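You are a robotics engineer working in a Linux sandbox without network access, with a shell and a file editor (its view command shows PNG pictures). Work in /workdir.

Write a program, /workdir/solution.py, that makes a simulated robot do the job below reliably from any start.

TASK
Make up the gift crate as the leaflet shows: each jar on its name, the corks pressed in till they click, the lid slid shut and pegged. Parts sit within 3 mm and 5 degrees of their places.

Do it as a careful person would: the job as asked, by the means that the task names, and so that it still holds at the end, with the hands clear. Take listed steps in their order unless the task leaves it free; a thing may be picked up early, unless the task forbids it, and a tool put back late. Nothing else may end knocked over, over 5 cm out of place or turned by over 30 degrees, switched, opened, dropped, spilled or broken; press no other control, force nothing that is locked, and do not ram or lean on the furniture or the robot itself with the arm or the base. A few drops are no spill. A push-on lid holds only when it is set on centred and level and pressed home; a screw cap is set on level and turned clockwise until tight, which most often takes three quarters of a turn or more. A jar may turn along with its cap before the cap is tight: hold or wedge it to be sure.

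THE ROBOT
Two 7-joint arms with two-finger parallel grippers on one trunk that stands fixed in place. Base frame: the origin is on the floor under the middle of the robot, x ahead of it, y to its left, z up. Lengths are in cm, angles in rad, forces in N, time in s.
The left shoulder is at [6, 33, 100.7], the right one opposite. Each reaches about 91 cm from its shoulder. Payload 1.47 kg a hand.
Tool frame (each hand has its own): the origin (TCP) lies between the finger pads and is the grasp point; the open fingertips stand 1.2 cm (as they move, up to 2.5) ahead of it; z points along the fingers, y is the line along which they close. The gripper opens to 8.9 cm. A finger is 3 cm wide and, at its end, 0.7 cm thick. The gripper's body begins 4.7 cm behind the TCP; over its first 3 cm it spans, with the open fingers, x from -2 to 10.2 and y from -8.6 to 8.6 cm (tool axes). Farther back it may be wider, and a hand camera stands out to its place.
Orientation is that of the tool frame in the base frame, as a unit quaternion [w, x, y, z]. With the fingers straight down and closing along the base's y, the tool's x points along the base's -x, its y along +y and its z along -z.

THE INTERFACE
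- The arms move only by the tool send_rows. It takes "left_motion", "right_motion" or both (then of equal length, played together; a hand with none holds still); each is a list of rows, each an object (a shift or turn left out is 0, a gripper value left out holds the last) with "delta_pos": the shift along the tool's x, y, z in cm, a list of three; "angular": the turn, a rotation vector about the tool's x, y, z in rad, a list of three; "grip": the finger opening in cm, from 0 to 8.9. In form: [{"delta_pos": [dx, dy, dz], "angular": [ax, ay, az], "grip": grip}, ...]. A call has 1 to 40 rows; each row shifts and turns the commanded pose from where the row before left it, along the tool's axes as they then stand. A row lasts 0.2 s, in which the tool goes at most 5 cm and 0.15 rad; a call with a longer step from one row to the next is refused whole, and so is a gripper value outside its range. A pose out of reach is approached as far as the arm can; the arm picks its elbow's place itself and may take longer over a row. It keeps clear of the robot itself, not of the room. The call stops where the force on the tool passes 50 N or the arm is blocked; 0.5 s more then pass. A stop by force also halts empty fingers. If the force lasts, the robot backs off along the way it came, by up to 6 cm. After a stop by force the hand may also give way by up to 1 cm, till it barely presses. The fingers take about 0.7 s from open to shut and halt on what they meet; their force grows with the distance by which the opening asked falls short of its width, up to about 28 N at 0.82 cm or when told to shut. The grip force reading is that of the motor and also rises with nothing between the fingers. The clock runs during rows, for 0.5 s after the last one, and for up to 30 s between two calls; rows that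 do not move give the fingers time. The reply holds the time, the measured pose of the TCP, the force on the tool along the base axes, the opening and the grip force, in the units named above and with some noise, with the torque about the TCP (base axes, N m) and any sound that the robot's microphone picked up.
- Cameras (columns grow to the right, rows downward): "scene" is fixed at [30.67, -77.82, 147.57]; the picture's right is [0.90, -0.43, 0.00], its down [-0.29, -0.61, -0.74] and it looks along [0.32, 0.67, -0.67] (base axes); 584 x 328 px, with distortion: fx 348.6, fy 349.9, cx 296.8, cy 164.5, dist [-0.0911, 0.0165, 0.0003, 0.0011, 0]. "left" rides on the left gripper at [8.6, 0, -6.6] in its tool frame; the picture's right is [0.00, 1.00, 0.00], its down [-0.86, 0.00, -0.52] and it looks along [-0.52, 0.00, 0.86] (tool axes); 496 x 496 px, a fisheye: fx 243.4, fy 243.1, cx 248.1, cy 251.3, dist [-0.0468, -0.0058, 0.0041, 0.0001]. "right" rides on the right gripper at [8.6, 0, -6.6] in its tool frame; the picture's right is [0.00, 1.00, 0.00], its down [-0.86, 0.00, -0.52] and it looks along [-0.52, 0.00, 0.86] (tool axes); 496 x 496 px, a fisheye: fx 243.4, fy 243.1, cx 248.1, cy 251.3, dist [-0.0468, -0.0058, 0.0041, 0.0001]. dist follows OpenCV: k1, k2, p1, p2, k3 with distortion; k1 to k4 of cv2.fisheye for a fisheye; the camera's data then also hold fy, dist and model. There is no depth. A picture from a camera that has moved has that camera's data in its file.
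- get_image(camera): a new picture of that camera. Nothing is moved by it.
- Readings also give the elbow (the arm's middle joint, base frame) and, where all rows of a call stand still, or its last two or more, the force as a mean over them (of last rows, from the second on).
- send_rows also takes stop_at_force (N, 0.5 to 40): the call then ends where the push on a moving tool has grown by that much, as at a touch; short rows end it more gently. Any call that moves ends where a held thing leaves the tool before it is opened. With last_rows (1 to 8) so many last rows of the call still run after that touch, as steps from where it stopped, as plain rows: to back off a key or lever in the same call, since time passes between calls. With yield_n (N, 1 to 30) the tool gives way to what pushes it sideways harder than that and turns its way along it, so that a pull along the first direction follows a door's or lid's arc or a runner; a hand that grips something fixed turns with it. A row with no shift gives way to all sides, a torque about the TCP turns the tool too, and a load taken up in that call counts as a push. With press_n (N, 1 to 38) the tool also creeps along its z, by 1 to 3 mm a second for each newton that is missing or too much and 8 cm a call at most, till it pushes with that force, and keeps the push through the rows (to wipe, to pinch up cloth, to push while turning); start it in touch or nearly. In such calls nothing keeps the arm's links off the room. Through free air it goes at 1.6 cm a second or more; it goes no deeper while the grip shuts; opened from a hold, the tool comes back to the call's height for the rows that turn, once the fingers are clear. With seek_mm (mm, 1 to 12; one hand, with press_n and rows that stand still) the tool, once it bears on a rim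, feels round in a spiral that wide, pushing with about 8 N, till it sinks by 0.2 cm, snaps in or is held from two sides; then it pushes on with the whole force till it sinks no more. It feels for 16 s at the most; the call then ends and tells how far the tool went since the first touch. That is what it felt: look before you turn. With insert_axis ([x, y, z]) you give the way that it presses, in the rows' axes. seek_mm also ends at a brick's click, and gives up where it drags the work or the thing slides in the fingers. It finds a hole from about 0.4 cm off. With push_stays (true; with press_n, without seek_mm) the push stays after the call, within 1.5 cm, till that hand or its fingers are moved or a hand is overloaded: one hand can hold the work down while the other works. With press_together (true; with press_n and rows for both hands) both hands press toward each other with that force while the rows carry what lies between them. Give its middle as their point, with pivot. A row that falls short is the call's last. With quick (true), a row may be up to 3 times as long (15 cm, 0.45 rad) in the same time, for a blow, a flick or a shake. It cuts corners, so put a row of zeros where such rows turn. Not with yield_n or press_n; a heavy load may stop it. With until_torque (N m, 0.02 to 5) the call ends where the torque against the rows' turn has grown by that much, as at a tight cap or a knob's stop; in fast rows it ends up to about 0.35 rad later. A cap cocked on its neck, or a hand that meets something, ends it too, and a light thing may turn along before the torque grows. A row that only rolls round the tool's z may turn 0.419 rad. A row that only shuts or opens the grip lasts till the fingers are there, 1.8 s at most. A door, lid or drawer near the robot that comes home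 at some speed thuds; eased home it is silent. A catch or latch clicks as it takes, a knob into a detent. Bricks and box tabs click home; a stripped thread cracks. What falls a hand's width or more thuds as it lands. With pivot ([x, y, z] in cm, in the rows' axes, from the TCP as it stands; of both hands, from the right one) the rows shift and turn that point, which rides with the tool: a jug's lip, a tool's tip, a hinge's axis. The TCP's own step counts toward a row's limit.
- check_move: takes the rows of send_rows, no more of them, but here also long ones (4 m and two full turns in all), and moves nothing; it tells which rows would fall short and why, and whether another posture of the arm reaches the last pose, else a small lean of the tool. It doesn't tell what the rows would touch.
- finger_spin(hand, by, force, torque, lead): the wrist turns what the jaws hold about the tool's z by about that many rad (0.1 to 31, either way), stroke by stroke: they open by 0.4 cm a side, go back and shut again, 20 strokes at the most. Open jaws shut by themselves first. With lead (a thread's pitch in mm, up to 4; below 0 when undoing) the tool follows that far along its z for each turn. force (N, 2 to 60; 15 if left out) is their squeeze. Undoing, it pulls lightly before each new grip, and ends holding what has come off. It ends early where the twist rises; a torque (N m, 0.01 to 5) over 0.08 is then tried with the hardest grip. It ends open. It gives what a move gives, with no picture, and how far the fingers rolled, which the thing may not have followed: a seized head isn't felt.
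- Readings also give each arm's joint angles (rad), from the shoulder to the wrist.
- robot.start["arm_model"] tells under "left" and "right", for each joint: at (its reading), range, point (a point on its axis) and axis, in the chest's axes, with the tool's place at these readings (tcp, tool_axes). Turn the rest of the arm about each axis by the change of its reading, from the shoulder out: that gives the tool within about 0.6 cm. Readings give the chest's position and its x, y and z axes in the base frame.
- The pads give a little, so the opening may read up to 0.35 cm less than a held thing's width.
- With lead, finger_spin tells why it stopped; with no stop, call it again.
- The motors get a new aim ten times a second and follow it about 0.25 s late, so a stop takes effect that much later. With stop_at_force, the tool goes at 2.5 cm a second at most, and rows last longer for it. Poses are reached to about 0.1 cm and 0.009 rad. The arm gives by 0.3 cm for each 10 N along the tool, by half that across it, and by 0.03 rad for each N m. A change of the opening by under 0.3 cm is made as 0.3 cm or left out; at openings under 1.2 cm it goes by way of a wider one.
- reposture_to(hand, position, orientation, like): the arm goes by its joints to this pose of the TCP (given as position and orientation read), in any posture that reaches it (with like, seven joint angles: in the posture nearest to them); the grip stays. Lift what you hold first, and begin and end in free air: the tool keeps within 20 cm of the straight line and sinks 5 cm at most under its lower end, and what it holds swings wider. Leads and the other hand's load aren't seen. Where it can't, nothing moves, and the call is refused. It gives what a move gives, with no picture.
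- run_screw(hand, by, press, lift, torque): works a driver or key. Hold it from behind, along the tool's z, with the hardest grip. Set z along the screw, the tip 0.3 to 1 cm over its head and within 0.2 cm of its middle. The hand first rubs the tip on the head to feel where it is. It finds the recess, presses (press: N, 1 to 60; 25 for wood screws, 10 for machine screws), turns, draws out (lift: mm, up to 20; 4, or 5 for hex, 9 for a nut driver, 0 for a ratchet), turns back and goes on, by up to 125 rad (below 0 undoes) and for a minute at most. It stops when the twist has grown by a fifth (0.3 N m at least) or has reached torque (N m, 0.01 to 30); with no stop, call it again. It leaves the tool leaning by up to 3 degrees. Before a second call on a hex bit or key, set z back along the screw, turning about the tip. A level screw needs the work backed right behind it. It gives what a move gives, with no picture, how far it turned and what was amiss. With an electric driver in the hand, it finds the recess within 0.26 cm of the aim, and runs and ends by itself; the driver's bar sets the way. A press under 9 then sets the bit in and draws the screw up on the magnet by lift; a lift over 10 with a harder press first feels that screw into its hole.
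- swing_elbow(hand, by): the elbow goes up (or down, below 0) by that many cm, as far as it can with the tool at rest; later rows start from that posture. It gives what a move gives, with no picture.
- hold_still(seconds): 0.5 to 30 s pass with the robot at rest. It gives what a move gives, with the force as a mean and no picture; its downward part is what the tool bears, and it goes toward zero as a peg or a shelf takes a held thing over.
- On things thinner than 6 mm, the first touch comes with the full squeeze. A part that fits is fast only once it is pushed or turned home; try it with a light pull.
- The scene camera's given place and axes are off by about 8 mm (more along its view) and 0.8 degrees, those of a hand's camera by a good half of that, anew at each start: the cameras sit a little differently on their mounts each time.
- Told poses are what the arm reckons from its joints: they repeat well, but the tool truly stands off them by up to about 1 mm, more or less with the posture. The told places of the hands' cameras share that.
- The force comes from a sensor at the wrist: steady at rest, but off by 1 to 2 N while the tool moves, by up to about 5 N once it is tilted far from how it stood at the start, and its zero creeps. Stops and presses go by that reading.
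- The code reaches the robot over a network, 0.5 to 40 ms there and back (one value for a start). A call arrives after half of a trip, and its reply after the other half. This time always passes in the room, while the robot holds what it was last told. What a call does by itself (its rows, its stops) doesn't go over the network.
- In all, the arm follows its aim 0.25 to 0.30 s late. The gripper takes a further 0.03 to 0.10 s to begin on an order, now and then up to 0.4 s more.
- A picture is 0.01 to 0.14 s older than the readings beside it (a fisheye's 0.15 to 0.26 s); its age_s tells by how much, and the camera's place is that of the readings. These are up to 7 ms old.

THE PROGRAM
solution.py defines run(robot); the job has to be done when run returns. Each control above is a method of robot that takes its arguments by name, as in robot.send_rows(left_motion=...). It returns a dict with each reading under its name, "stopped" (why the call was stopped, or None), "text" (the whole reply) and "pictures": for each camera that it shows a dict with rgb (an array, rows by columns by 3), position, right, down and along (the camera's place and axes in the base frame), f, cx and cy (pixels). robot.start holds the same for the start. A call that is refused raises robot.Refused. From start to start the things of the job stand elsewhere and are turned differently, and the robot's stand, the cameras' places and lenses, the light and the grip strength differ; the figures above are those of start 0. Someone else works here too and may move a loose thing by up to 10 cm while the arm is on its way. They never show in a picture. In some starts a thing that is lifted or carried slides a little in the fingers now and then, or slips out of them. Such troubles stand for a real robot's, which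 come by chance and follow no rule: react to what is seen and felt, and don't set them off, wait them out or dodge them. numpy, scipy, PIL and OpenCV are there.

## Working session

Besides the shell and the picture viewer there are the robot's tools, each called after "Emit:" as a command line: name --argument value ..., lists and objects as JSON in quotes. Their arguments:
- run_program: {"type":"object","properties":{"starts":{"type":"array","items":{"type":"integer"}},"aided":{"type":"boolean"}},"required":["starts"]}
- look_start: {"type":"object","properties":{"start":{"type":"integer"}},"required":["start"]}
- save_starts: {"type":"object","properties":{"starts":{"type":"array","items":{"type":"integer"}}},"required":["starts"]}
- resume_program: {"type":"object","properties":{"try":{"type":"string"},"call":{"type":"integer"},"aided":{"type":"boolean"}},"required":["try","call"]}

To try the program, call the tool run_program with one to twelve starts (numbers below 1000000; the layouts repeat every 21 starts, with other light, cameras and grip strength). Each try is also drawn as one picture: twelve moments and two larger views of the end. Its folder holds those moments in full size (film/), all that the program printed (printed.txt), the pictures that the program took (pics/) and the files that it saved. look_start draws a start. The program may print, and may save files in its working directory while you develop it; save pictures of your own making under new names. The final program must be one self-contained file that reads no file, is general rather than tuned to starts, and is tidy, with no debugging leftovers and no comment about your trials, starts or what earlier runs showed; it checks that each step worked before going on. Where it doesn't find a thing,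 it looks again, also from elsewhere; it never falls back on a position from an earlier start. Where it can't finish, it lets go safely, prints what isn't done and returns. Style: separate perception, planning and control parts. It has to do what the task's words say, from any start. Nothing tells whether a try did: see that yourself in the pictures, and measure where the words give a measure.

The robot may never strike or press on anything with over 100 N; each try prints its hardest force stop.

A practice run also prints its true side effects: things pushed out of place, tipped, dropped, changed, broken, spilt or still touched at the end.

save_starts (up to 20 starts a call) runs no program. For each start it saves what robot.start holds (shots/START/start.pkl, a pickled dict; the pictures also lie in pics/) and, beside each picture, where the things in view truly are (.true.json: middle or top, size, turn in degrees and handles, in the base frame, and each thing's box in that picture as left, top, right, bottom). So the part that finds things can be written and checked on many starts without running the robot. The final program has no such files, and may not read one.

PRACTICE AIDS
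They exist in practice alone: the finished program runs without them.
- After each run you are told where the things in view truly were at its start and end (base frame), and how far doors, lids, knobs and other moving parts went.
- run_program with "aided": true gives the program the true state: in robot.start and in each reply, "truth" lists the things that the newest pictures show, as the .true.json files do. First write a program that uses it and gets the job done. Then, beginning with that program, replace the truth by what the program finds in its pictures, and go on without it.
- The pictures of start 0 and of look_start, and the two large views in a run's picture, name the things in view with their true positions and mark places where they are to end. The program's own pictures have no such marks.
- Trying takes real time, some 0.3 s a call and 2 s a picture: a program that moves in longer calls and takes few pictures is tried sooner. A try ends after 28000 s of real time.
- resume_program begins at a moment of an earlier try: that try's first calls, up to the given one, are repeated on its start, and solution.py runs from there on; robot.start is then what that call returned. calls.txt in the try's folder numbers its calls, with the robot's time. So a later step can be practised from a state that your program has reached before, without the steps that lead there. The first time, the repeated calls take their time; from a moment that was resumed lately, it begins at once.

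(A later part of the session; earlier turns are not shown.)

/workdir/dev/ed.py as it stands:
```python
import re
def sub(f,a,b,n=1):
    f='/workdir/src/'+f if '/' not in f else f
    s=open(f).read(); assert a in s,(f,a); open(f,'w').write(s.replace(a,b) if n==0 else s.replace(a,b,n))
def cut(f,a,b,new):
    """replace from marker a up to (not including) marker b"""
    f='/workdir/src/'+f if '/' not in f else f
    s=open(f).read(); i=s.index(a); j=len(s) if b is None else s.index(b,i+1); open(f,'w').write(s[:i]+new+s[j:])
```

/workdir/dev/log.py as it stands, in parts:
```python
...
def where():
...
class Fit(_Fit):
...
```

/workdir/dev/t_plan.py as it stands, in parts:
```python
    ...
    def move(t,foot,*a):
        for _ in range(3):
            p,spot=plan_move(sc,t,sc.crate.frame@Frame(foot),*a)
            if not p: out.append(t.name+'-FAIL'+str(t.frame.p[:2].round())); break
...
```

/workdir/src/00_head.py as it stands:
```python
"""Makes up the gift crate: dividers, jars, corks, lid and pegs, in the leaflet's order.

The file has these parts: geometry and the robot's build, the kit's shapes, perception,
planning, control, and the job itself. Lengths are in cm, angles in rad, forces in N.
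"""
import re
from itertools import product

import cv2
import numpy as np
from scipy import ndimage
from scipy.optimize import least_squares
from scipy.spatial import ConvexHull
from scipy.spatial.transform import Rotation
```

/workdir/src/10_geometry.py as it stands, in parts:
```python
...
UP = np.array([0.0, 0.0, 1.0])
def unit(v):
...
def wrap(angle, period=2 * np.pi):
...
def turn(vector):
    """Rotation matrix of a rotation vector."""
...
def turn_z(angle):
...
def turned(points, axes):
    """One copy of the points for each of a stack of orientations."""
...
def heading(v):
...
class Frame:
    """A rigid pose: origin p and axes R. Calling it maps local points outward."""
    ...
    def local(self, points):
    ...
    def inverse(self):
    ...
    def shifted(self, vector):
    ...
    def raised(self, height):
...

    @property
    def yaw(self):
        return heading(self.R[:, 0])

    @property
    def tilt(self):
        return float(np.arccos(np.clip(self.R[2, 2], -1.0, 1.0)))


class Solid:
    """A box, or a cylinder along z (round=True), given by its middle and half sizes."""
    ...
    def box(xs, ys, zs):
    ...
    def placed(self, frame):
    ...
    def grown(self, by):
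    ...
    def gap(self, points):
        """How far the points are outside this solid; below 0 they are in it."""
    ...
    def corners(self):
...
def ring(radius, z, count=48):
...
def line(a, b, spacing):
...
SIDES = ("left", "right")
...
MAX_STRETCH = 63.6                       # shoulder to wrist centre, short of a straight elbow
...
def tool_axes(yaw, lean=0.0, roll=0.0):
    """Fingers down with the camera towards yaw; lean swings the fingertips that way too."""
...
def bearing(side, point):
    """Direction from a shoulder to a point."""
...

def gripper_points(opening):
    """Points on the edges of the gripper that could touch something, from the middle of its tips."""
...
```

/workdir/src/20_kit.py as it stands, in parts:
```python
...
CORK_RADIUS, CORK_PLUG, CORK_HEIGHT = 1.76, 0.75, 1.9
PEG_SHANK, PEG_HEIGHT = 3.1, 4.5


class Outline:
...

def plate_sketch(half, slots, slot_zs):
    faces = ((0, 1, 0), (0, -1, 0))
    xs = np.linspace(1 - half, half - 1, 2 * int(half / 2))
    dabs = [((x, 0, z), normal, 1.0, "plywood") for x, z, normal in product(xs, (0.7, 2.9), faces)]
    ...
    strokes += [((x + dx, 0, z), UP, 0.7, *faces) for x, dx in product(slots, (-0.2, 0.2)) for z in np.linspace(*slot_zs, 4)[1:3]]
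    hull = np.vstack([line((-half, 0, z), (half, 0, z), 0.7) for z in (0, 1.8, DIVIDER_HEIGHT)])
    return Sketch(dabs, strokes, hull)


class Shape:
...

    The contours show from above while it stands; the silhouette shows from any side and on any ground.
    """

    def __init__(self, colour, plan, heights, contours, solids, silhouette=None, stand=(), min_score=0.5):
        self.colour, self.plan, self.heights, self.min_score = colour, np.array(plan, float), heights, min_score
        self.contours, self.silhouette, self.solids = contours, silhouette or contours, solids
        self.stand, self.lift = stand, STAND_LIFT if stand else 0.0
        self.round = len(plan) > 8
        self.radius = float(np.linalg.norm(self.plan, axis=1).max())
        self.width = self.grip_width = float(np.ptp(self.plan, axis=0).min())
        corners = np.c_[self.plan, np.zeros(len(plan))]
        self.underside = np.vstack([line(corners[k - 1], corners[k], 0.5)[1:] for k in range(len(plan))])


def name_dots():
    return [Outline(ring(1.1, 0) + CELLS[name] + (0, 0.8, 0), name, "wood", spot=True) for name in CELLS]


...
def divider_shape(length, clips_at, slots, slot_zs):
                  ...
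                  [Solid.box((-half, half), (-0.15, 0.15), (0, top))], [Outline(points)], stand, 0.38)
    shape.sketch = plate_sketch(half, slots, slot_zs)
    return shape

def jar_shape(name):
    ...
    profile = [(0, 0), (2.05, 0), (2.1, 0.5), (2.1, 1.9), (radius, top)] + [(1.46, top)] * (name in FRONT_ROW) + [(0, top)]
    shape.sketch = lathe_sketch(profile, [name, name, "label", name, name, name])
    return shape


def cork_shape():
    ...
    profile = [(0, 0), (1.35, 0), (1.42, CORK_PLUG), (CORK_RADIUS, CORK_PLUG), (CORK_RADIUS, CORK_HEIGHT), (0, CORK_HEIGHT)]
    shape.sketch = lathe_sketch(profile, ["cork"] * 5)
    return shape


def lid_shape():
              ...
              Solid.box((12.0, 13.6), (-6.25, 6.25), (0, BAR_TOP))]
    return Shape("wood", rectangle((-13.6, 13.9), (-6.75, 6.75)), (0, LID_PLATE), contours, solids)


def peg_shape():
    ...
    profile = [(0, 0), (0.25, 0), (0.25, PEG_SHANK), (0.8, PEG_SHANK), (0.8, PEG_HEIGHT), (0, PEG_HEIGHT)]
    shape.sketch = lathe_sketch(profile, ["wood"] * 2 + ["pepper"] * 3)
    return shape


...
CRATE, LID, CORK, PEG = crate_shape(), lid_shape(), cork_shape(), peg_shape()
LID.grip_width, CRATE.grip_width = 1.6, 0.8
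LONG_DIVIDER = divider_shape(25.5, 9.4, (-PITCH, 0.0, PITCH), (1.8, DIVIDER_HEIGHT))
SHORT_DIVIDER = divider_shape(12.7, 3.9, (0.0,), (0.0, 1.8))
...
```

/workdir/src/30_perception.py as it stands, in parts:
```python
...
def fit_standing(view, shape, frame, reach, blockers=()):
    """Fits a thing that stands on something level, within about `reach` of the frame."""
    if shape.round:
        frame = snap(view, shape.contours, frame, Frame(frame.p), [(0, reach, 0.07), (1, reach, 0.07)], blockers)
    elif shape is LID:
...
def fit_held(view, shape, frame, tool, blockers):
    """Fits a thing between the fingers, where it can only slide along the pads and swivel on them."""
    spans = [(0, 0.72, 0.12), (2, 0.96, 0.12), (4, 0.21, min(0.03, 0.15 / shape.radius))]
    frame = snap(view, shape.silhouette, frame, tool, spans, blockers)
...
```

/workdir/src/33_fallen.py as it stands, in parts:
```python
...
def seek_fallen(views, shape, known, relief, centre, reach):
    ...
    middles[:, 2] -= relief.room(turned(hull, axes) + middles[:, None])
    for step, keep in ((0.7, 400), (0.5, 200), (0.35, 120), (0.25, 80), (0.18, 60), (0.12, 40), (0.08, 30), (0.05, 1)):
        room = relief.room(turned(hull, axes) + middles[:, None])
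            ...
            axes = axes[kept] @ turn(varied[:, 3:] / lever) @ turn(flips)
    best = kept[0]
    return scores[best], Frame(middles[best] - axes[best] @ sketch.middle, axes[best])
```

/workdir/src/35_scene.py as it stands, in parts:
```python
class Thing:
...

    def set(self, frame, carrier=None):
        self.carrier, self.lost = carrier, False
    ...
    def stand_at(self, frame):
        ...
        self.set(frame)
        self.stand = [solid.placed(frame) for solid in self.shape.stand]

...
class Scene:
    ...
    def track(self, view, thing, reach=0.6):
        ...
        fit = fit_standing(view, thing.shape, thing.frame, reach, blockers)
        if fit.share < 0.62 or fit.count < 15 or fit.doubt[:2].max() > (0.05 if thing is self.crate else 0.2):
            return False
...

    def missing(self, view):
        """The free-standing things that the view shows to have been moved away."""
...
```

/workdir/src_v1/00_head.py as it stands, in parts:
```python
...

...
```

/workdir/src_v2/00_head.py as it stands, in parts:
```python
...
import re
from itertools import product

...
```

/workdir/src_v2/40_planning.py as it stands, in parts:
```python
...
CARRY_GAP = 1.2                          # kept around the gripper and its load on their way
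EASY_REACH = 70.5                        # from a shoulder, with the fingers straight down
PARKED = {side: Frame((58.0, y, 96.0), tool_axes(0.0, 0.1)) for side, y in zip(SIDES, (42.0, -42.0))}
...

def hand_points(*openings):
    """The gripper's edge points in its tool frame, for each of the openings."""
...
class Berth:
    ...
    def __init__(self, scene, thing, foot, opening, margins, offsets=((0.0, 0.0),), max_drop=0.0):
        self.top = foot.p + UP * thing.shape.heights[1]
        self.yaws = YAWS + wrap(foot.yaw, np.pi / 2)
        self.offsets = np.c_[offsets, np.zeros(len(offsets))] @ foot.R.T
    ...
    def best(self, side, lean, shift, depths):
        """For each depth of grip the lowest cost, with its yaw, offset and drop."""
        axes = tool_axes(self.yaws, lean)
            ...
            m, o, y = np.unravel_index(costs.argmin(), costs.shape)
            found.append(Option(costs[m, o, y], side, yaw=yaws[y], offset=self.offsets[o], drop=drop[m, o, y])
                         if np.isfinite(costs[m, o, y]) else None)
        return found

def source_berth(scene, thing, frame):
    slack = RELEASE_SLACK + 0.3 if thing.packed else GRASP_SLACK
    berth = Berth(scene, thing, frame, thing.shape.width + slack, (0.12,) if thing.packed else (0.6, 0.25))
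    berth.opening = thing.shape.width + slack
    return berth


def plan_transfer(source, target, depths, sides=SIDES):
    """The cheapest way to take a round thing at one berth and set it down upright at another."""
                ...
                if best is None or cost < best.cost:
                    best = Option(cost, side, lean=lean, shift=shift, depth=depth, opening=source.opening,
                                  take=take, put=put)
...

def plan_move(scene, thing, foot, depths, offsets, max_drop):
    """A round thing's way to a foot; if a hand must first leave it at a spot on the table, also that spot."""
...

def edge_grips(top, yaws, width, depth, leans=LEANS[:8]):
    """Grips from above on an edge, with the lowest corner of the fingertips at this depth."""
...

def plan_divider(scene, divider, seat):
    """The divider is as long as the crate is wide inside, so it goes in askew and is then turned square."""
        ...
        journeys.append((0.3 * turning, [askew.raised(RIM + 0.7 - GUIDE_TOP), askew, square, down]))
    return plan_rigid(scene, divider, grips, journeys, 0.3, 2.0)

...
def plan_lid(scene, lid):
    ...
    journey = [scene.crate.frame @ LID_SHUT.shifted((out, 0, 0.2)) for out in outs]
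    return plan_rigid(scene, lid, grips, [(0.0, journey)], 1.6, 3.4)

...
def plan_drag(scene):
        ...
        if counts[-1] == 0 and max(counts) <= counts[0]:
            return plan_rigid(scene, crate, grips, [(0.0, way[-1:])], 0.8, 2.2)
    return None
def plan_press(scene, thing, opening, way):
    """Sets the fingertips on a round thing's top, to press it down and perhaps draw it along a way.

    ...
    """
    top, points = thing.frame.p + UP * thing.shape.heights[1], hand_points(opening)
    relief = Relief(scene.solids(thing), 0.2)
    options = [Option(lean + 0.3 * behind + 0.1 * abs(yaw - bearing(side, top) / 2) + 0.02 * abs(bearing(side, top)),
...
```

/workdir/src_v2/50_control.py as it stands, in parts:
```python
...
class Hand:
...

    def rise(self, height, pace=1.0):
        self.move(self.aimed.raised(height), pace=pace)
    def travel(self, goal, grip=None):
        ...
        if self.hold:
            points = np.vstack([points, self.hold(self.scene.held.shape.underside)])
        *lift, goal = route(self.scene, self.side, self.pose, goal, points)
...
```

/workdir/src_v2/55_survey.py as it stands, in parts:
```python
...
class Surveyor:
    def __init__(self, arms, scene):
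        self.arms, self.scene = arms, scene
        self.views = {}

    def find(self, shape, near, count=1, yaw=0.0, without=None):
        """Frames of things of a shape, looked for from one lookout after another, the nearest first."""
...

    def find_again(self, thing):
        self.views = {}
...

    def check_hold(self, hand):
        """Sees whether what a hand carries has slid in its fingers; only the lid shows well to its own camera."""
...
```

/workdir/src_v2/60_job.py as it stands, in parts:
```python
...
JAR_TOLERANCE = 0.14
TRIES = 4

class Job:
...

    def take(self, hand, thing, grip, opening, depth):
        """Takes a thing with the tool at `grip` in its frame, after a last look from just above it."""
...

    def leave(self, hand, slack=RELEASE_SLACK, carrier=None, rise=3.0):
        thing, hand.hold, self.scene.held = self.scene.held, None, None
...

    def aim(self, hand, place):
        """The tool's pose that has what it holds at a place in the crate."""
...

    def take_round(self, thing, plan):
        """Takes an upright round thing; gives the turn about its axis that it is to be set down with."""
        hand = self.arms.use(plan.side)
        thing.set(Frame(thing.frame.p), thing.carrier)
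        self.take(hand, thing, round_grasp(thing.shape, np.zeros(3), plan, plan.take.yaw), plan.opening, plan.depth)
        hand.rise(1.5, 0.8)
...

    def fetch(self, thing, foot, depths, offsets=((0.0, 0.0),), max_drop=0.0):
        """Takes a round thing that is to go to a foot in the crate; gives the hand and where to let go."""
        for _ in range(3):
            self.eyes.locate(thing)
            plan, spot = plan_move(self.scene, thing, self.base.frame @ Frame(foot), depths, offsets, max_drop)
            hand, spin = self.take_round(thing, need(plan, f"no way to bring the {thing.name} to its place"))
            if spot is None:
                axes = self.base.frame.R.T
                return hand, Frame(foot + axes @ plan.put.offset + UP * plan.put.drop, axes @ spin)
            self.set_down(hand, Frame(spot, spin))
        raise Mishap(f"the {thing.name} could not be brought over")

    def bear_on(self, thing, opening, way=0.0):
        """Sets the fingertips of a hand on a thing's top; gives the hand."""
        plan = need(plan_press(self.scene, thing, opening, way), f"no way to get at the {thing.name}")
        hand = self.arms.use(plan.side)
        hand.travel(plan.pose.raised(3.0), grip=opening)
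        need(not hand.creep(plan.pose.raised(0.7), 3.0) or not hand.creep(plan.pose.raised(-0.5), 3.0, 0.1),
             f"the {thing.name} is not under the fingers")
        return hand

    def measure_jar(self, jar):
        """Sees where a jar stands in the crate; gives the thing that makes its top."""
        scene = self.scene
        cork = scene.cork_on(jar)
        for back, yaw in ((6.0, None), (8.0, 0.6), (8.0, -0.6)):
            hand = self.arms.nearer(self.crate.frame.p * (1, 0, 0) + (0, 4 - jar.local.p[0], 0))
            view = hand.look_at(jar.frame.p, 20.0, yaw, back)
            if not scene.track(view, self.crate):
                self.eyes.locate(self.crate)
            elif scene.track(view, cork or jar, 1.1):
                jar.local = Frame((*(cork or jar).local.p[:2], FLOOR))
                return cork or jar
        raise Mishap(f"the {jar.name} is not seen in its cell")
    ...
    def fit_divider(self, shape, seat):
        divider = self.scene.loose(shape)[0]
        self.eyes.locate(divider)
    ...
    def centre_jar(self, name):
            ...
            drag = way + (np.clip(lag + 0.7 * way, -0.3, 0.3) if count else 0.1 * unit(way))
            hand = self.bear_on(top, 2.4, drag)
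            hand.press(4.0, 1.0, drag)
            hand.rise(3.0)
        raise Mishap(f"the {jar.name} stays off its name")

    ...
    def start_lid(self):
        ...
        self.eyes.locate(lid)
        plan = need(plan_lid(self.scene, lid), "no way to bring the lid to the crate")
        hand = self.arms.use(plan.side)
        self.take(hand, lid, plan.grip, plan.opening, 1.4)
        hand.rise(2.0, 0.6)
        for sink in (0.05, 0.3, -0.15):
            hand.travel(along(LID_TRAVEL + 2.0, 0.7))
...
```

View /workdir/v/a.png

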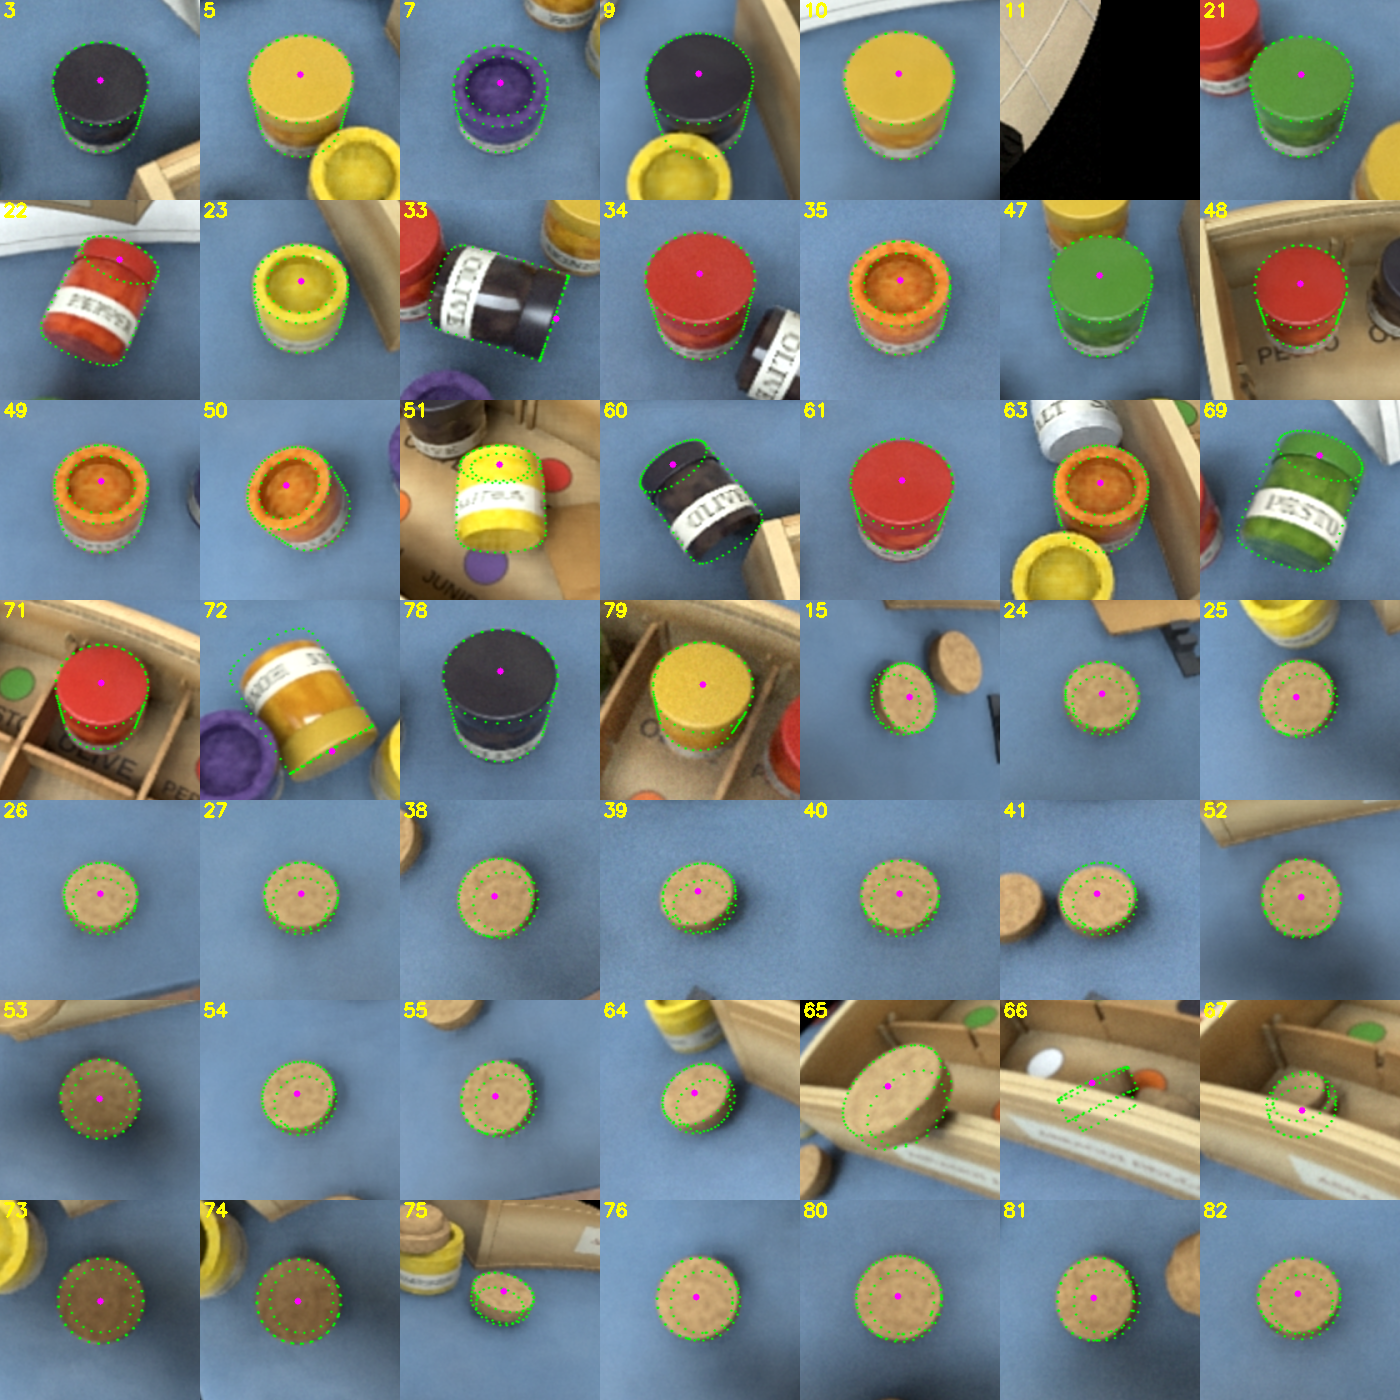

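```bash
cd /workdir; cat > /tmp/e.py <<'E'
exec(open('dev/ed.py').read())
g,k,p,f,s,pl,c,sv,j=('src/'+n+'.py' for n in '10_geometry 20_kit 30_perception 33_fallen 35_scene 40_planning 50_control 55_survey 60_job'.split())
# ---- kit
sub(k,'''        self.stand, self.lift =''','''        self.sketch, self.pinches = None, []
        self.stand, self.lift =''')
sub(k,'''        corners = np.c_[self.plan, np.zeros(len(plan))]
        self.underside = np.vstack([line(corners[k - 1], corners[k], 0.5)[1:] for k in range(len(plan))])
''','''        corners = np.c_[self.plan, np.zeros(len(plan))]
        self.underside = np.vstack([line(corners[k - 1], corners[k], 0.5)[1:] for k in range(len(plan))])

    @property
    def hull(self):
        return self.sketch.hull if self.sketch else self.underside
''')
sub(k,'''    The contours show from above while it stands; the silhouette shows from any side and on any ground.
''','''    The contours show from above while it stands; the silhouette shows from any side and on any ground.
    A part that may fall has a sketch to be sought by and pinches to be picked up by, each given as
    (cost, point between the pads, lines to close along, width there, how far the tips may go past the point).
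''')
sub(k,'''PEG_SHANK, PEG_HEIGHT = 3.1, 4.5
''','''PEG_SHANK, PEG_HEIGHT = 3.1, 4.5
ACROSS, END_TO_END, FACE_TO_FACE = ring(1.0, 0.0, 24), np.array([UP, -UP]), np.array([(0, 1, 0), (0, -1, 0)], float)
''')
sub(k,'''    shape.sketch = plate_sketch(half, slots, slot_zs)
''','''    shape.sketch = divider_sketch(half, slots, slot_zs)
    for x in np.linspace(1.2 - half, half - 1.2, 2 * int(half) - 1):
        shape.pinches += [(0.05 * abs(x), (x, 0, top / 2), END_TO_END, top, (0.8, 0.45, 0.2))]
        shape.pinches += [(0.05 * abs(x), (x, 0, z), FACE_TO_FACE, 0.3, (0.6,)) for z in (0.7, top - 0.7)]
''')
sub(k,'def plate_sketch(half, slots, slot_zs):\n    faces = ((0, 1, 0), (0, -1, 0))\n','def divider_sketch(half, slots, slot_zs):\n    faces = FACE_TO_FACE\n')
sub(k,'''    hull = np.vstack([line((-half, 0, z), (half, 0, z), 0.7) for z in (0, 1.8, DIVIDER_HEIGHT)])
    return Sketch(dabs, strokes, hull)
''','''    hull = np.vstack([line((-half, y, z), (half, y, z), 0.8) for y, z in product((-0.15, 0.15), (0, DIVIDER_HEIGHT))])
    return Sketch(dabs, strokes, hull)


def lid_sketch():
    xs, ys = np.linspace(-11.5, 10.0, 6), np.linspace(-5.0, 5.0, 3)
    dabs = [((x, y, LID_PLATE), UP, 1.0, "wood") for x, y in product(xs, ys)]
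    dabs += [((BAR_X, y, BAR_TOP), UP, 3.0, "bar") for y in ys]
    strokes = [((x, y, LID_PLATE), (1, 0, 0), 1.0, UP, UP) for x, y in product(xs, (-6.75, 6.75))]
    strokes += [((x, y, z), (0, 1, 0), 1.0, UP, UP)
                for (x, z), y in product(((-13.55, LID_PLATE), (12.0, BAR_TOP), (13.6, BAR_TOP)), ys)]
    hull = [(x, y, 0.0) for x, y in product(np.linspace(-13.6, 13.6, 18), np.linspace(-6.75, 6.75, 9))]
    return Sketch(dabs, strokes, np.vstack([hull, line((BAR_X, -6.25, BAR_TOP), (BAR_X, 6.25, BAR_TOP), 3.0)]))
''')
sub(k,'''    shape.sketch = lathe_sketch(profile, [name, name, "label", name, name, name])
''','''    shape.sketch = lathe_sketch(profile, [name, name, "label", name, name, name])
    shape.pinches = [(0.2 * z, (0, 0, z), ACROSS, 4.1, (1.2, 0.6, 0.0, -0.6)) for z in (0.8, top / 2, top - 0.8)]
    shape.pinches += [(1.2, (0, 0, top / 2), END_TO_END, top, (0.6, -0.3, -1.1))]
''')
sub(k,'''    shape.sketch = lathe_sketch(profile, ["cork"] * 5)
''','''    shape.sketch = lathe_sketch(profile, ["cork"] * 5)
    shape.pinches = [(0.0, (0, 0, 1.35), ACROSS, 2 * CORK_RADIUS, (0.9, 0.4, 0.0)),
                     (0.5, (0, 0, CORK_HEIGHT / 2), END_TO_END, CORK_HEIGHT, (0.8, 0.0, -0.6))]
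''')
sub(k,'''    shape.sketch = lathe_sketch(profile, ["wood"] * 2 + ["pepper"] * 3)
''','''    shape.sketch = lathe_sketch(profile, ["wood"] * 2 + ["pepper"] * 3)
    shape.pinches = [(0.0, (0, 0, 1.3), ACROSS, 0.5, (0.8, 0.45, 0.25)), (0.5, (0, 0, 3.8), ACROSS, 1.6, (0.6, 0.2))]
''')
sub(k,'''    return Shape("wood", rectangle((-13.6, 13.9), (-6.75, 6.75)), (0, LID_PLATE), contours, solids)
''','''    shape = Shape("wood", rectangle((-13.6, 13.9), (-6.75, 6.75)), (0, LID_PLATE), contours, solids)
    shape.sketch = lid_sketch()
    return shape
''')
sub(k,'''LID.grip_width, CRATE.grip_width = 1.6, 0.8
''','')
sub(k,'self.width = self.grip_width =','self.width =')
# ---- geometry
sub(g,'''def gripper_points(opening):''','''def hand_solids(opening):
    """The gripper with its camera and the box on its back."""
    return gripper_solids(opening) + [Solid.box((3.3, 10.5), (-2.4, 2.4), (-16.0, -5.5)),
                                      Solid.box((-5.8, -2.3), (-4.0, 4.0), (-22.0, -7.2))]


def gripper_points(opening):''')
# ---- fallen
sub(f,'''    best = kept[0]
    return scores[best], Frame(middles[best] - axes[best] @ sketch.middle, axes[best])
''','''    best = kept[0]
    return scores[best], Frame(middles[best] - axes[best] @ sketch.middle, axes[best])


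def fit_fallen(views, shape, frame, blockers, relief):
    """Fits a fallen part freely, and then as standing or lying level if that does about as well."""
    def fit(frame, turns):
        freedoms = [(0, 0.3), (1, 0.3), (2, 0.3)] + [(axis, 0.1) for axis in turns]
        return Fit(views, shape, frame, freedoms, blockers, (3, 2), Frame(frame(middle)), shape.silhouette)

    middle = shape.sketch.middle
    best = fit(frame, (3, 4, 5))
    axes = best.frame.R
    if shape.round:
        axes = axes @ turn_z(heading(axes[2]))
    k = np.abs(axes[2]).argmax()
    lean = np.cross(axes[:, k] * np.sign(axes[2, k]), UP)
    if np.linalg.norm(lean) < 0.25:
        level = turn(unit(lean) * np.arcsin(np.linalg.norm(lean))) @ axes
        other = fit(Frame(best.frame(middle) - level @ middle, level), (5,))
        if other.count > 0.92 * best.count:
            best = other
    else:
        best.frame = Frame(best.frame.p, axes)
    room = relief.room(best.frame(shape.hull))
    if abs(room) < 0.35:
        best.frame = best.frame.raised(-room)
    return best
''')
sub(f,'(0.7, 400), (0.5, 200)','(0.7, 400), (0.5, 200)')
sub(p,'''    if shape.round:
        frame = snap(view, shape.contours''','''    if frame.tilt > 0.01 and shape is not LID:
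        return Fit([view], shape, frame, [(0, 0.3), (1, 0.3), (5, 0.03)], blockers, (4, 2),
                   Frame(frame(shape.sketch.middle)), shape.silhouette)
    if shape.round:
        frame = snap(view, shape.contours''')
sub(p,'"""Fits a thing that stands on something level, within about `reach` of the frame."""','"""Fits a thing that rests on something level, within about `reach` of the frame."""')
sub(p,'(0, 0.72, 0.12), (2, 0.96, 0.12)','(0, 0.96, 0.12), (2, 1.32, 0.12)')
# ---- scene
sub(s,'''    def set(self, frame, carrier=None):''','''    @property
    def upright(self):
        return self.frame.tilt < 0.01

    @property
    def middle(self):
        return self.frame(self.shape.sketch.middle)

    def set(self, frame, carrier=None):''')
sub(s,'''        self.stand = [solid.placed(frame) for solid in self.shape.stand]''','''        self.home, self.stand = frame, [solid.placed(frame) for solid in self.shape.stand]''')
cut(s,'        if fit.share < 0.62 or fit.count < 15','    def missing','''        sure = fit.share > 0.62 and fit.count >= 15 and fit.doubt[:2].max() < (0.05 if thing is self.crate else 0.2)
        unmoved = fit.share > 0.45 and fit.count >= 10 and np.linalg.norm(fit.frame.p - thing.frame.p) < 0.2
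        if sure:
            thing.set(fit.frame, thing.carrier)
        return sure or (unmoved and not thing.packed and thing.shape not in (CRATE, LID))

''')
# ---- planning
sub(pl,'''EASY_REACH =''','''SAG = 0.9                                # and more under the load, which may slide down in the fingers
MIDDLE = np.array([61.0, 3.0, TABLE_TOP])    # where both arms work with ease
EASY_REACH =''')
cut(pl,'def source_berth','def plan_transfer','''def source_berth(scene, thing, frame):
    return Berth(scene, thing, frame, thing.shape.width + GRASP_SLACK, (0.6, 0.25))


''')
cut(pl,'                    best = Option(cost, side, lean=lean, shift=shift, depth=depth, opening','def plan_move','''                    best = round_option(cost, side, source.shape, lean, shift, depth, take.yaw, put)
    return best


def round_option(cost, side, shape, lean, shift, depth, yaw, put):
    """A grip on a round thing from above, and the frame that it is let go in."""
    axes = tool_axes(yaw, lean)
    grip = tool_at(UP * (shape.heights[1] - depth) - shift * axes[:, 0], axes, shape.width)
    return Option(cost, side, grip=grip, width=shape.width, opening=shape.width + GRASP_SLACK,
                  journey=[Frame(put.foot, turn_z(put.yaw - yaw))])


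''')
sub(pl,'''        self.top = foot.p + UP * thing.shape.heights[1]
''','''        self.shape, self.foot, self.top = thing.shape, foot.p, foot.p + UP * thing.shape.heights[1]
''')
sub(pl,'''"""For each depth of grip the lowest cost, with its yaw, offset and drop."""''','''"""For each depth of grip the lowest cost, with the tool's yaw and where the thing's foot then is."""''')
sub(pl,'''            found.append(Option(costs[m, o, y], side, yaw=yaws[y], offset=self.offsets[o], drop=drop[m, o, y])
                         if np.isfinite(costs[m, o, y]) else None)''','''            foot = self.foot + self.offsets[o] + UP * drop[m, o, y]
            found.append(Option(costs[m, o, y], side, yaw=yaws[y], foot=foot) if np.isfinite(costs[m, o, y]) else None)''')
cut(pl,'def plan_move','def edge_grips','''def plan_move(scene, thing, target, depths):
    """An upright round thing's way to a berth, and whether that is only its first leg, to a spot on the table."""
    source = source_berth(scene, thing, thing.frame)
    direct = plan_transfer(source, target, depths)
    if direct and direct.cost < 3.0:
        return direct, False
    for spot in free_spots(scene, thing, MIDDLE, 3.2)[:4 if direct else 14]:
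        relay = source_berth(scene, thing, Frame(spot))
        second = plan_transfer(relay, target, depths)
        if second and (not direct or second.cost < direct.cost - 1.2):
            first = plan_transfer(source, relay, depths)
            if first:
                return first, True
    return direct, False


def round_options(target, depth):
    """Grips from all round a thing, by either hand, with which it can be set down at a berth."""
    options = []
    for side, lean in product(SIDES, LEANS[::2]):
        shift = -depth * np.sin(lean) / 2
        put, = target.best(side, lean, shift, (depth,))
        if put:
            options += [round_option(put.cost + 0.8 * lean, side, target.shape, lean, shift, depth, yaw, put)
                        for yaw in np.radians(np.arange(0, 360, 15))]
    return sorted(options, key=lambda option: option.cost)


def rigid_options(scene, thing, grips, journeys, width, opening):
    """The hands, grips and journeys that get a thing to its place, the cheapest first.

    Grips are (cost, tool pose in the thing's frame), journeys (cost, frames that the thing goes through).
    """
    reliefs = [Relief(scene.solids(without=thing), margin) for margin in (0.5, 0.2)]
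    points, options = hand_points(width, opening), []
    for (a, grip), (b, journey), side in product(grips, journeys, SIDES):
        poses = [frame @ grip for frame in journey]
        if all(within_reach(side, pose.p, pose.R) for pose in poses):
            blocked = sum(any(relief.room(pose(points)) <= 0 for pose in poses) for relief in reliefs)
            if blocked < len(reliefs):
                options.append(Option(a + b + 2.0 * blocked, side, grip=grip, width=width, opening=opening, journey=journey))
    return sorted(options, key=lambda option: option.cost)


def way_out(axes):
    """The steepest way along the pads, by which the fingers come and go."""
    return unit(UP - axes[..., 1] * axes[..., 2, 1, None])


def can_take(side, relief, p, axes, points):
    """Whether a hand with these points on it gets down to each of a stack of poses, and up from there."""
    able = within_reach(side, p, axes, RIM + 1) & (axes[:, 2, 2] < -0.45) & (np.abs(axes[:, 2, 1]) < 0.8)
    for out in (0.0, 1.5, 3.5):
        if able.any():
            able[able] = relief.room(turned(points, axes[able]) + (p + out * way_out(axes))[able, None]) > 0
    return able


def plan_taking(scene, thing, options):
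    """The first of the options by which a thing can be taken from where it is."""
    for margin in (0.5, 0.2):
        relief = Relief(scene.solids(without=thing), margin)
        for option in options:
            pose = thing.frame @ option.grip
            if can_take(option.side, relief, pose.p[None], pose.R[None], hand_points(option.width, option.opening))[0]:
                return option
    return None


''')
sub(pl,'def plan_divider(scene, divider, seat):','def divider_options(scene, divider, seat):')
sub(pl,'return plan_rigid(scene, divider, grips, journeys, 0.3, 2.0)','return rigid_options(scene, divider, grips, journeys, 0.3, 2.0)')
sub(pl,'return plan_rigid(scene, lid, grips, [(0.0, journey)], 1.6, 3.4)','return plan_taking(scene, lid, rigid_options(scene, lid, grips, [(0.0, journey)], 1.6, 3.4))')
sub(pl,'return plan_rigid(scene, crate, grips, [(0.0, way[-1:])], 0.8, 2.2)','return plan_taking(scene, crate, rigid_options(scene, crate, grips, [(0.0, way[-1:])], 0.8, 2.2))')
sub(pl,'''    """Sets the fingertips on a round thing's top, to''','''    """Sets the fingertips on a thing's top, to''')
sub(pl,'''    top, points = thing.frame.p + UP * thing.shape.heights[1], hand_points(opening)
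''','''    top, points = np.r_[thing.middle[:2], thing.frame(thing.shape.hull)[:, 2].max()], hand_points(opening)
''')
sub(pl,'def hand_points(*openings):','@lru_cache(maxsize=64)\ndef hand_points(*openings):')
sub('src/00_head.py','from itertools import product','from functools import lru_cache\nfrom itertools import product')
open('src/45_rescue.py','w').write('''

def plan_pinches(scene, thing, shift=0.0):
    """The ways to pinch a thing however it lies, the cheapest first."""
    frame, shape = thing.frame.shifted(shift), thing.shape
    rooms = [(cost, slack, Relief(scene.solids(without=thing), margin, TABLE_TOP - 0.1))
             for cost, slack, margin in ((0.0, GRASP_SLACK, 0.35), (0.8, 0.7, 0.1))]
    pinches = []
    for station_cost, point, closings, width, depths in shape.pinches:
        ys = closings @ frame.R.T
        ys = ys[np.abs(ys[:, 2]) < 0.8]
        if not len(ys):
            continue
        k, lean, depth, aside = np.array(list(product(range(len(ys)), np.radians(np.arange(-30, 61, 10)), depths, (0, -0.9, 0.9)))).T
        ys = ys[k.astype(int)]
        zs = unit(ys * ys[:, 2:] - UP)
        axes = np.stack([np.cross(ys, zs), ys, zs], -1) @ turn(lean[:, None] * (0, 1, 0))
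        p = frame(point) + axes[..., 2] * (depth - tip_ahead(width))[:, None] + axes[..., 0] * aside[:, None]
        hull = (frame(shape.hull) - p[:, None]) @ axes
        left = np.min([solid.gap(hull).min(1) for solid in hand_solids(width + 0.4)], 0) > 0
        costs = station_cost + 0.8 * np.abs(lean) + 1.5 * np.abs(ys[:, 2]) + 0.3 * np.abs(aside) + 0.8 * (depths[0] - depth)
        for side in SIDES:
            ways = np.abs(wrap(np.arctan2(axes[:, 1, 0], axes[:, 0, 0]) - bearing(side, frame.p) / 2))
            untried = left.copy()
            for cost, slack, relief in rooms:
                able = np.flatnonzero(untried)
                able = able[can_take(side, relief, p[able], axes[able], hand_points(width, width + slack))] if len(able) else able
                untried[able] = False
                pinches += [Option(cost + costs[i] + 0.25 * ways[i], side, grip=frame.inverse() @ Frame(p[i], axes[i]),
                                   width=width, opening=width + slack) for i in able]
    return sorted(pinches, key=lambda pinch: pinch.cost)


def plan_handover(shape, pinches, options):
    """A pinch for one hand, an option for the other to take the thing over by, and the frame that they meet in."""
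    if not options:
        return None
    points = hand_points(options[0].width, options[0].opening)
    points = np.vstack([points, points - 1.5 * UP, points - 4.0 * UP])
    for margin, pinch in product((0.6, 0.15), pinches[:300]):
        solids = hand_solids(pinch.width) + hand_solids(pinch.opening)[1:-2]
        for option in options:
            taker = pinch.grip.inverse() @ option.grip
            if option.side == pinch.side or taker.R[2, 2] > 0.5:
                continue
            cloud = taker(points)
            if all(solid.gap(cloud).min() > margin for solid in solids[::-1]):
                meeting = plan_meeting(shape, pinch, option)
                if meeting:
                    return pinch, option, meeting
    return None


def plan_meeting(shape, *holds):
    """A frame for a thing in which each of two hands comes at it from its own side and from above."""
    holds = sorted(holds, key=lambda hold: hold.side)
    left, right = (hold.grip.R[:, 2] for hold in holds)
    across = unit(right - left)
    ahead = unit(np.cross(across, (0.31, 0.57, 0.76)))
    spins = np.array(list(product(np.radians((0, -20, 20)), np.radians(np.arange(0, 360, 10)))))
    axes = Rotation.from_euler("ZY", spins).as_matrix() @ np.array([ahead, across, np.cross(ahead, across)])
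    feet = MIDDLE * (1, 0, 0) - axes @ shape.sketch.middle
    points = np.vstack([shape.hull] + [hold.grip(hand_points(hold.opening)) for hold in holds])
    feet[:, 2] = TABLE_TOP + RIM + 2 * CARRY_GAP - turned(points, axes)[..., 2].min(1)
    costs = 0.5 * np.abs(spins[:, 0])
    for hold in holds:
        p, tool = feet + axes @ hold.grip.p, axes @ hold.grip.R
        forearm = turn_z(bearing(hold.side, MIDDLE)) @ (0.94, 0.0, -0.34) @ tool
        twist = np.abs(np.arctan2(forearm[:, 1], forearm[:, 0]))
        able = (stretch(hold.side, p, tool) < MAX_STRETCH - 3) & (tool[:, 2, 2] < 0.1) & (twist < 2.3) & (forearm[:, 2] < 0.85)
        costs += np.where(able, 0.3 * twist ** 2 + 2.0 * np.abs(tool[:, 0, 2]) + tool[:, 2, 2], np.inf)
    best = costs.argmin()
    return Frame(feet[best], axes[best]) if np.isfinite(costs[best]) else None


def plan_layout(scene, thing, pinch):
    """A frame in the open where a pinched thing can be let go, the same way up as it lay."""
    relief = Relief(scene.solids(without=thing), 1.8, TABLE_TOP - 1.0)
    points = np.vstack([thing.shape.hull, pinch.grip(hand_points(pinch.width, pinch.opening))])
    near = MIDDLE + (3.0, 12.0 if pinch.side == "left" else -12.0, 0.0)
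    for spot, yaw in product(free_spots(scene, thing, near, 3.2), np.radians((0, 25, -25, 50, -50, 75, -75, 100, -100))):
        axes = turn_z(yaw) @ thing.frame.R
        frame = Frame(spot - axes @ thing.shape.sketch.middle, axes)
        frame = frame.raised(TABLE_TOP - frame(points)[:, 2].min())
        pose = frame @ pinch.grip
        if relief.room(frame(points)) > 0 and within_reach(pinch.side, pose.p, pose.R, RIM + 1):
            return frame
    return None


def plan_shove(scene, thing):
    """The shortest way to draw a hemmed-in thing to where it can be pinched."""
    relief, hull = Relief(scene.solids(without=thing), 0.0), thing.frame(thing.shape.hull)
    room = min(relief.room(hull), 0.0)
    for length in (0.5, 1.0, 1.6, 2.5):
        ways = [way for way in ring(length, 0.0, 8) if min(relief.room(hull + k * way) for k in (0.4, 0.7, 1.0)) > room - 0.2]
        counts = [len(plan_pinches(scene, thing, way)) for way in ways]
        if any(counts):
            return ways[np.argmax(counts)]
    return None
''')
# ---- control
sub(c,'''            points = np.vstack([points, self.hold(self.scene.held.shape.underside)])''','''            load = self.hold(self.scene.held.shape.hull)
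            points = np.vstack([points, load, load + SAG * UP])''')
sub(c,'''    def rise(self, height, pace=1.0):''','''    def back_off(self, length):
        self.move(self.aimed.shifted(-length * self.aimed.R[:, 2]), pace=1.5)

    def close_on(self, plan):
        """Shuts the fingers; tells whether they hold something as wide as planned, and else opens them again."""
        self.grip(0.0)
        holds = abs(self.opening - plan.width) < min(0.35, plan.width / 2)
        if not holds:
            self.grip(plan.opening)
        return holds

    def rise(self, height, pace=1.0):''')
# ---- survey
cut(sv,'    def find_again(self, thing):','    def check_hold','''    def seek(self, thing, point):
        """Looks at a point from several sides; gives the likeliest pose of a lost thing near it, and its score."""
        scene, hand = self.scene, self.arms.nearer(point)
        ahead = bearing(hand.side, point)
        views = [hand.look_at(point, 20.0)] + [hand.look_at(point, 17.0, ahead + yaw, 7.0) for yaw in (-1.5, 0.0, 1.5)]
        for other in scene.resting():
            if other.shape.round and np.linalg.norm(other.frame.p - point) < 12:
                scene.track(views[0], other, 1.0)
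        solids = scene.solids(thing)
        relief = Relief([solid.grown(-0.1) for solid in solids], 0.0)
        score, frame = seek_fallen(views, thing.shape, scene.painted(thing), relief, point, 12.0)
        fit = fit_fallen(views, thing.shape, frame, solids, Relief(solids, -0.1))
        return score * (fit.share > 0.55), fit.frame

    def find_fallen(self, thing):
        """Finds a thing that may lie any way up, beginning where it was lost."""
        self.locate(self.scene.crate)
        last, best = thing.middle, (0.0, None)
        places = sorted((np.array([x, y, 0.0]) for _, x, y in LOOKOUTS), key=lambda place: np.hypot(*(place - last)[:2]))
        for place in [last] + places:
            point = np.r_[place[:2], TABLE_TOP + 2.5]
            for _ in range(3):
                score, frame = self.seek(thing, point)
                point, before = frame(thing.shape.sketch.middle), point
                if score < 0.1 or np.linalg.norm(point - before) < 5.0:
                    break
            best = max(best, (score, frame), key=lambda found: found[0])
            if best[0] > 0.35:
                break
        need(best[0] > 0.15, f"the {thing.name} is nowhere to be seen")
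        thing.set(best[1])

    def locate(self, thing, hand=None):
        """Looks at a thing from above; it is searched for if it has gone, and so are its neighbours."""
        scene, self.views = self.scene, {}
        if not thing.lost:
            hand = self.arms.use(hand.side) if hand else self.arms.nearer(thing.frame.p)
            view = hand.look_at(thing.frame.p, 22.0)
            found = scene.track(view, thing)
            for other in scene.missing(view):
                other.lost = True
            thing.lost = not found
        if scene.crate.lost:
            scene.crate.set(next(self.find(CRATE, scene.crate.frame.p, 1, scene.crate.frame.yaw, scene.crate)))
        for other in scene.things:
            if other.lost and not self.seeking:
                self.seeking = True
                try:
                    self.find_fallen(other)
                finally:
                    self.seeking = False

''')
sub(sv,'''        self.views = {}

    def find(''','''        self.views, self.seeking = {}, False

    def find(''')
# ---- job
cut(j,'    def take(self, hand','    def leave','''    def take(self, thing, plan):
        """Takes a thing as planned, after a last look from just above it; gives the hand."""
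        def clear(by):
            return (thing.frame @ plan.grip).shifted(way * (depth + by))

        hand, pose = self.arms.use(plan.side), thing.frame @ plan.grip
        way = way_out(pose.R)
        depth = np.clip(((thing.frame(thing.shape.hull) - pose(tip_ahead(plan.width) * UP)) @ way).max(), 1.2, 3.0)
        view = hand.look(clear(2.5), plan.opening)
        need(self.scene.track(view, thing) and not self.scene.missing(view), f"the {thing.name} or a neighbour has moved")
        hand.move(clear(1.0), pace=1.0)
        pose = thing.frame @ plan.grip
        need(hand.creep(pose, 6.0) or np.linalg.norm(hand.pose.p - pose.p) < 0.2,
             f"the fingers met something on their way to the {thing.name}")
        need(hand.close_on(plan), f"the fingers did not close on the {thing.name}")
        hand.hold, hand.held_width = plan.grip.inverse(), hand.opening
        hand.hold.p[::2] -= pose.local(hand.pose.p)[::2]
        self.scene.held, self.origin = thing, thing.frame
        hand.rise(2.0 * (thing is not self.crate), 0.8)
        return hand

''')
sub(j,'''    def aim(self, hand, place):''','''    def hand_over(self, giver, pinch, plan):
        """Passes what one hand holds out to the other; gives the other."""
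        thing, taker = self.scene.held, self.arms.other(giver)
        pose = thing.frame @ plan.grip
        taker.travel(pose.shifted(-7.0 * pose.R[:, 2]), plan.opening)
        if not (taker.creep(pose, 4.0, 0.4) and taker.close_on(plan)):
            taker.back_off(7.0)
            raise Mishap(f"the {thing.name} could not be passed over")
        giver.hold = None
        giver.grip(pinch.opening)
        giver.back_off(7.0)
        taker.hold, taker.held_width = plan.grip.inverse(), taker.opening
        self.origin = thing.home if thing.stand else plan.journey[-1]
        giver.park()
        return taker

    def retrieve(self, thing, options):
        """Gets a thing, however it lies, into a hand by one of the options; gives the hand and the option.

        Failing that it only gets the thing out into the open, and gives nothing.
        """
        plan = plan_taking(self.scene, thing, options)
        if plan:
            return self.take(thing, plan), plan
        pinches = plan_pinches(self.scene, thing)
        handover = plan_handover(thing.shape, pinches, options)
        if handover:
            pinch, plan, meeting = handover
            giver = self.take(thing, pinch)
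            giver.travel(meeting @ pinch.grip)
            return self.hand_over(giver, pinch, plan), plan
        for pinch in pinches[:20]:
            frame = plan_layout(self.scene, thing, pinch)
            if frame:
                self.set_down(self.take(thing, pinch), frame)
                return None, None
        way = plan_shove(self.scene, thing)
        need(way is not None, f"no way to get at the {thing.name}")
        self.shove(thing, way, 0.0)
        thing.set(thing.frame.shifted(way))
        return None, None

    def aim(self, hand, place):''')
cut(j,'    def take_round(self','    def bear_on','''    def fetch(self, thing, foot, depths, offsets=((0.0, 0.0),), max_drop=0.0):
        """Takes a round thing that is to go to a foot in the crate; gives the hand and where to let go.

        One that has fallen over, or that no hand can bring there at once, is first stood on the table.
        """
        scene = self.scene
        for _ in range(5):
            self.eyes.locate(thing)
            target = Berth(scene, thing, self.base.frame @ Frame(foot), thing.shape.width + RELEASE_SLACK, (0.25, 0.12),
                           offsets, max_drop)
            if thing.upright:
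                thing.set(Frame(thing.frame.p))
                plan, halfway = plan_move(scene, thing, target, depths)
                hand, plan = (self.take(thing, plan), plan) if plan else self.retrieve(thing, [])
            else:
                halfway = thing.shape is not PEG
                if halfway:
                    spots = need(free_spots(scene, thing, MIDDLE + (3.0, 8.0, 0.0), 3.6), "the table is crowded")
                    target = source_berth(scene, thing, Frame(spots[0]))
                hand, plan = self.retrieve(thing, round_options(target, depths[0]))
            if hand and not halfway:
                return hand, self.base.frame.inverse() @ plan.journey[-1]
            if hand:
                self.set_down(hand, plan.journey[-1])
        raise Mishap(f"the {thing.name} could not be brought over")

    def shove(self, thing, way, opening):
        """Draws a thing along a way with the fingertips on its top."""
        hand = self.bear_on(thing, opening, way)
        hand.press(4.0, 1.0, way)
        hand.rise(3.0)

''')
sub(j,'''            hand = self.bear_on(top, 2.4, drag)
            hand.press(4.0, 1.0, drag)
            hand.rise(3.0)
''','''            self.shove(top, drag, 2.4)
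''')
sub(j,'''            hand = self.arms.use(plan.side)
            self.take(hand, self.crate, plan.grip, plan.opening, 1.2)
''','''            hand = self.take(self.crate, plan)
''')
cut(j,'''        divider = self.scene.loose(shape)[0]''','        for _ in range(3):\n            self.hover(hand, above)','''        divider = min(self.scene.loose(shape), key=lambda thing: thing.upright and not thing.lost)
        self.eyes.locate(divider)
        hand, plan = self.retrieve(divider, divider_options(self.scene, divider, seat))
        need(hand, f"the {divider.name} had to be got into the open")
        above, askew, square, down = (self.crate.frame.inverse() @ frame for frame in plan.journey)
''')
sub(j,'''        plan = need(plan_lid(self.scene, lid), "no way to bring the lid to the crate")
        hand = self.arms.use(plan.side)
        self.take(hand, lid, plan.grip, plan.opening, 1.4)
        hand.rise(2.0, 0.6)
''','''        hand = self.take(lid, need(plan_lid(self.scene, lid), "no way to bring the lid to the crate"))
''')
sub(j,'TRIES = 4','TRIES = 6')
E
python3 /tmp/e.py; grep -n "plan_rigid\|plan_divider\|round_grasp\|grip_width\b" src/*.py dev/log.py dev/t_plan.py | cut -c1-150
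```

```text
src/50_control.py:38:        return max(0.0, float(self.reading("grip_width")))
dev/log.py:41:            log(f"#{NCALL[0]} {o['time_s']:.0f}s {side[0]} {where()} p{np.array(o[side+'_position'])} a{np.round(a)} F{np.array(o[side+'
dev/log.py:51:wrap_fn('plan_rigid',lambda o,*a:o and f'{o.side} c{o.cost:.1f} {o.grip.p} {np.degrees(tool_angles(o.grip.R))} to {o.journey[-1].p}')
dev/t_plan.py:20:        d=sc.loose(shape)[0]; p=plan_divider(sc,d,seat); out.append('d%.1f'%p.cost if p else 'D-FAIL'); d.set(sc.crate.frame@seat,sc.
```

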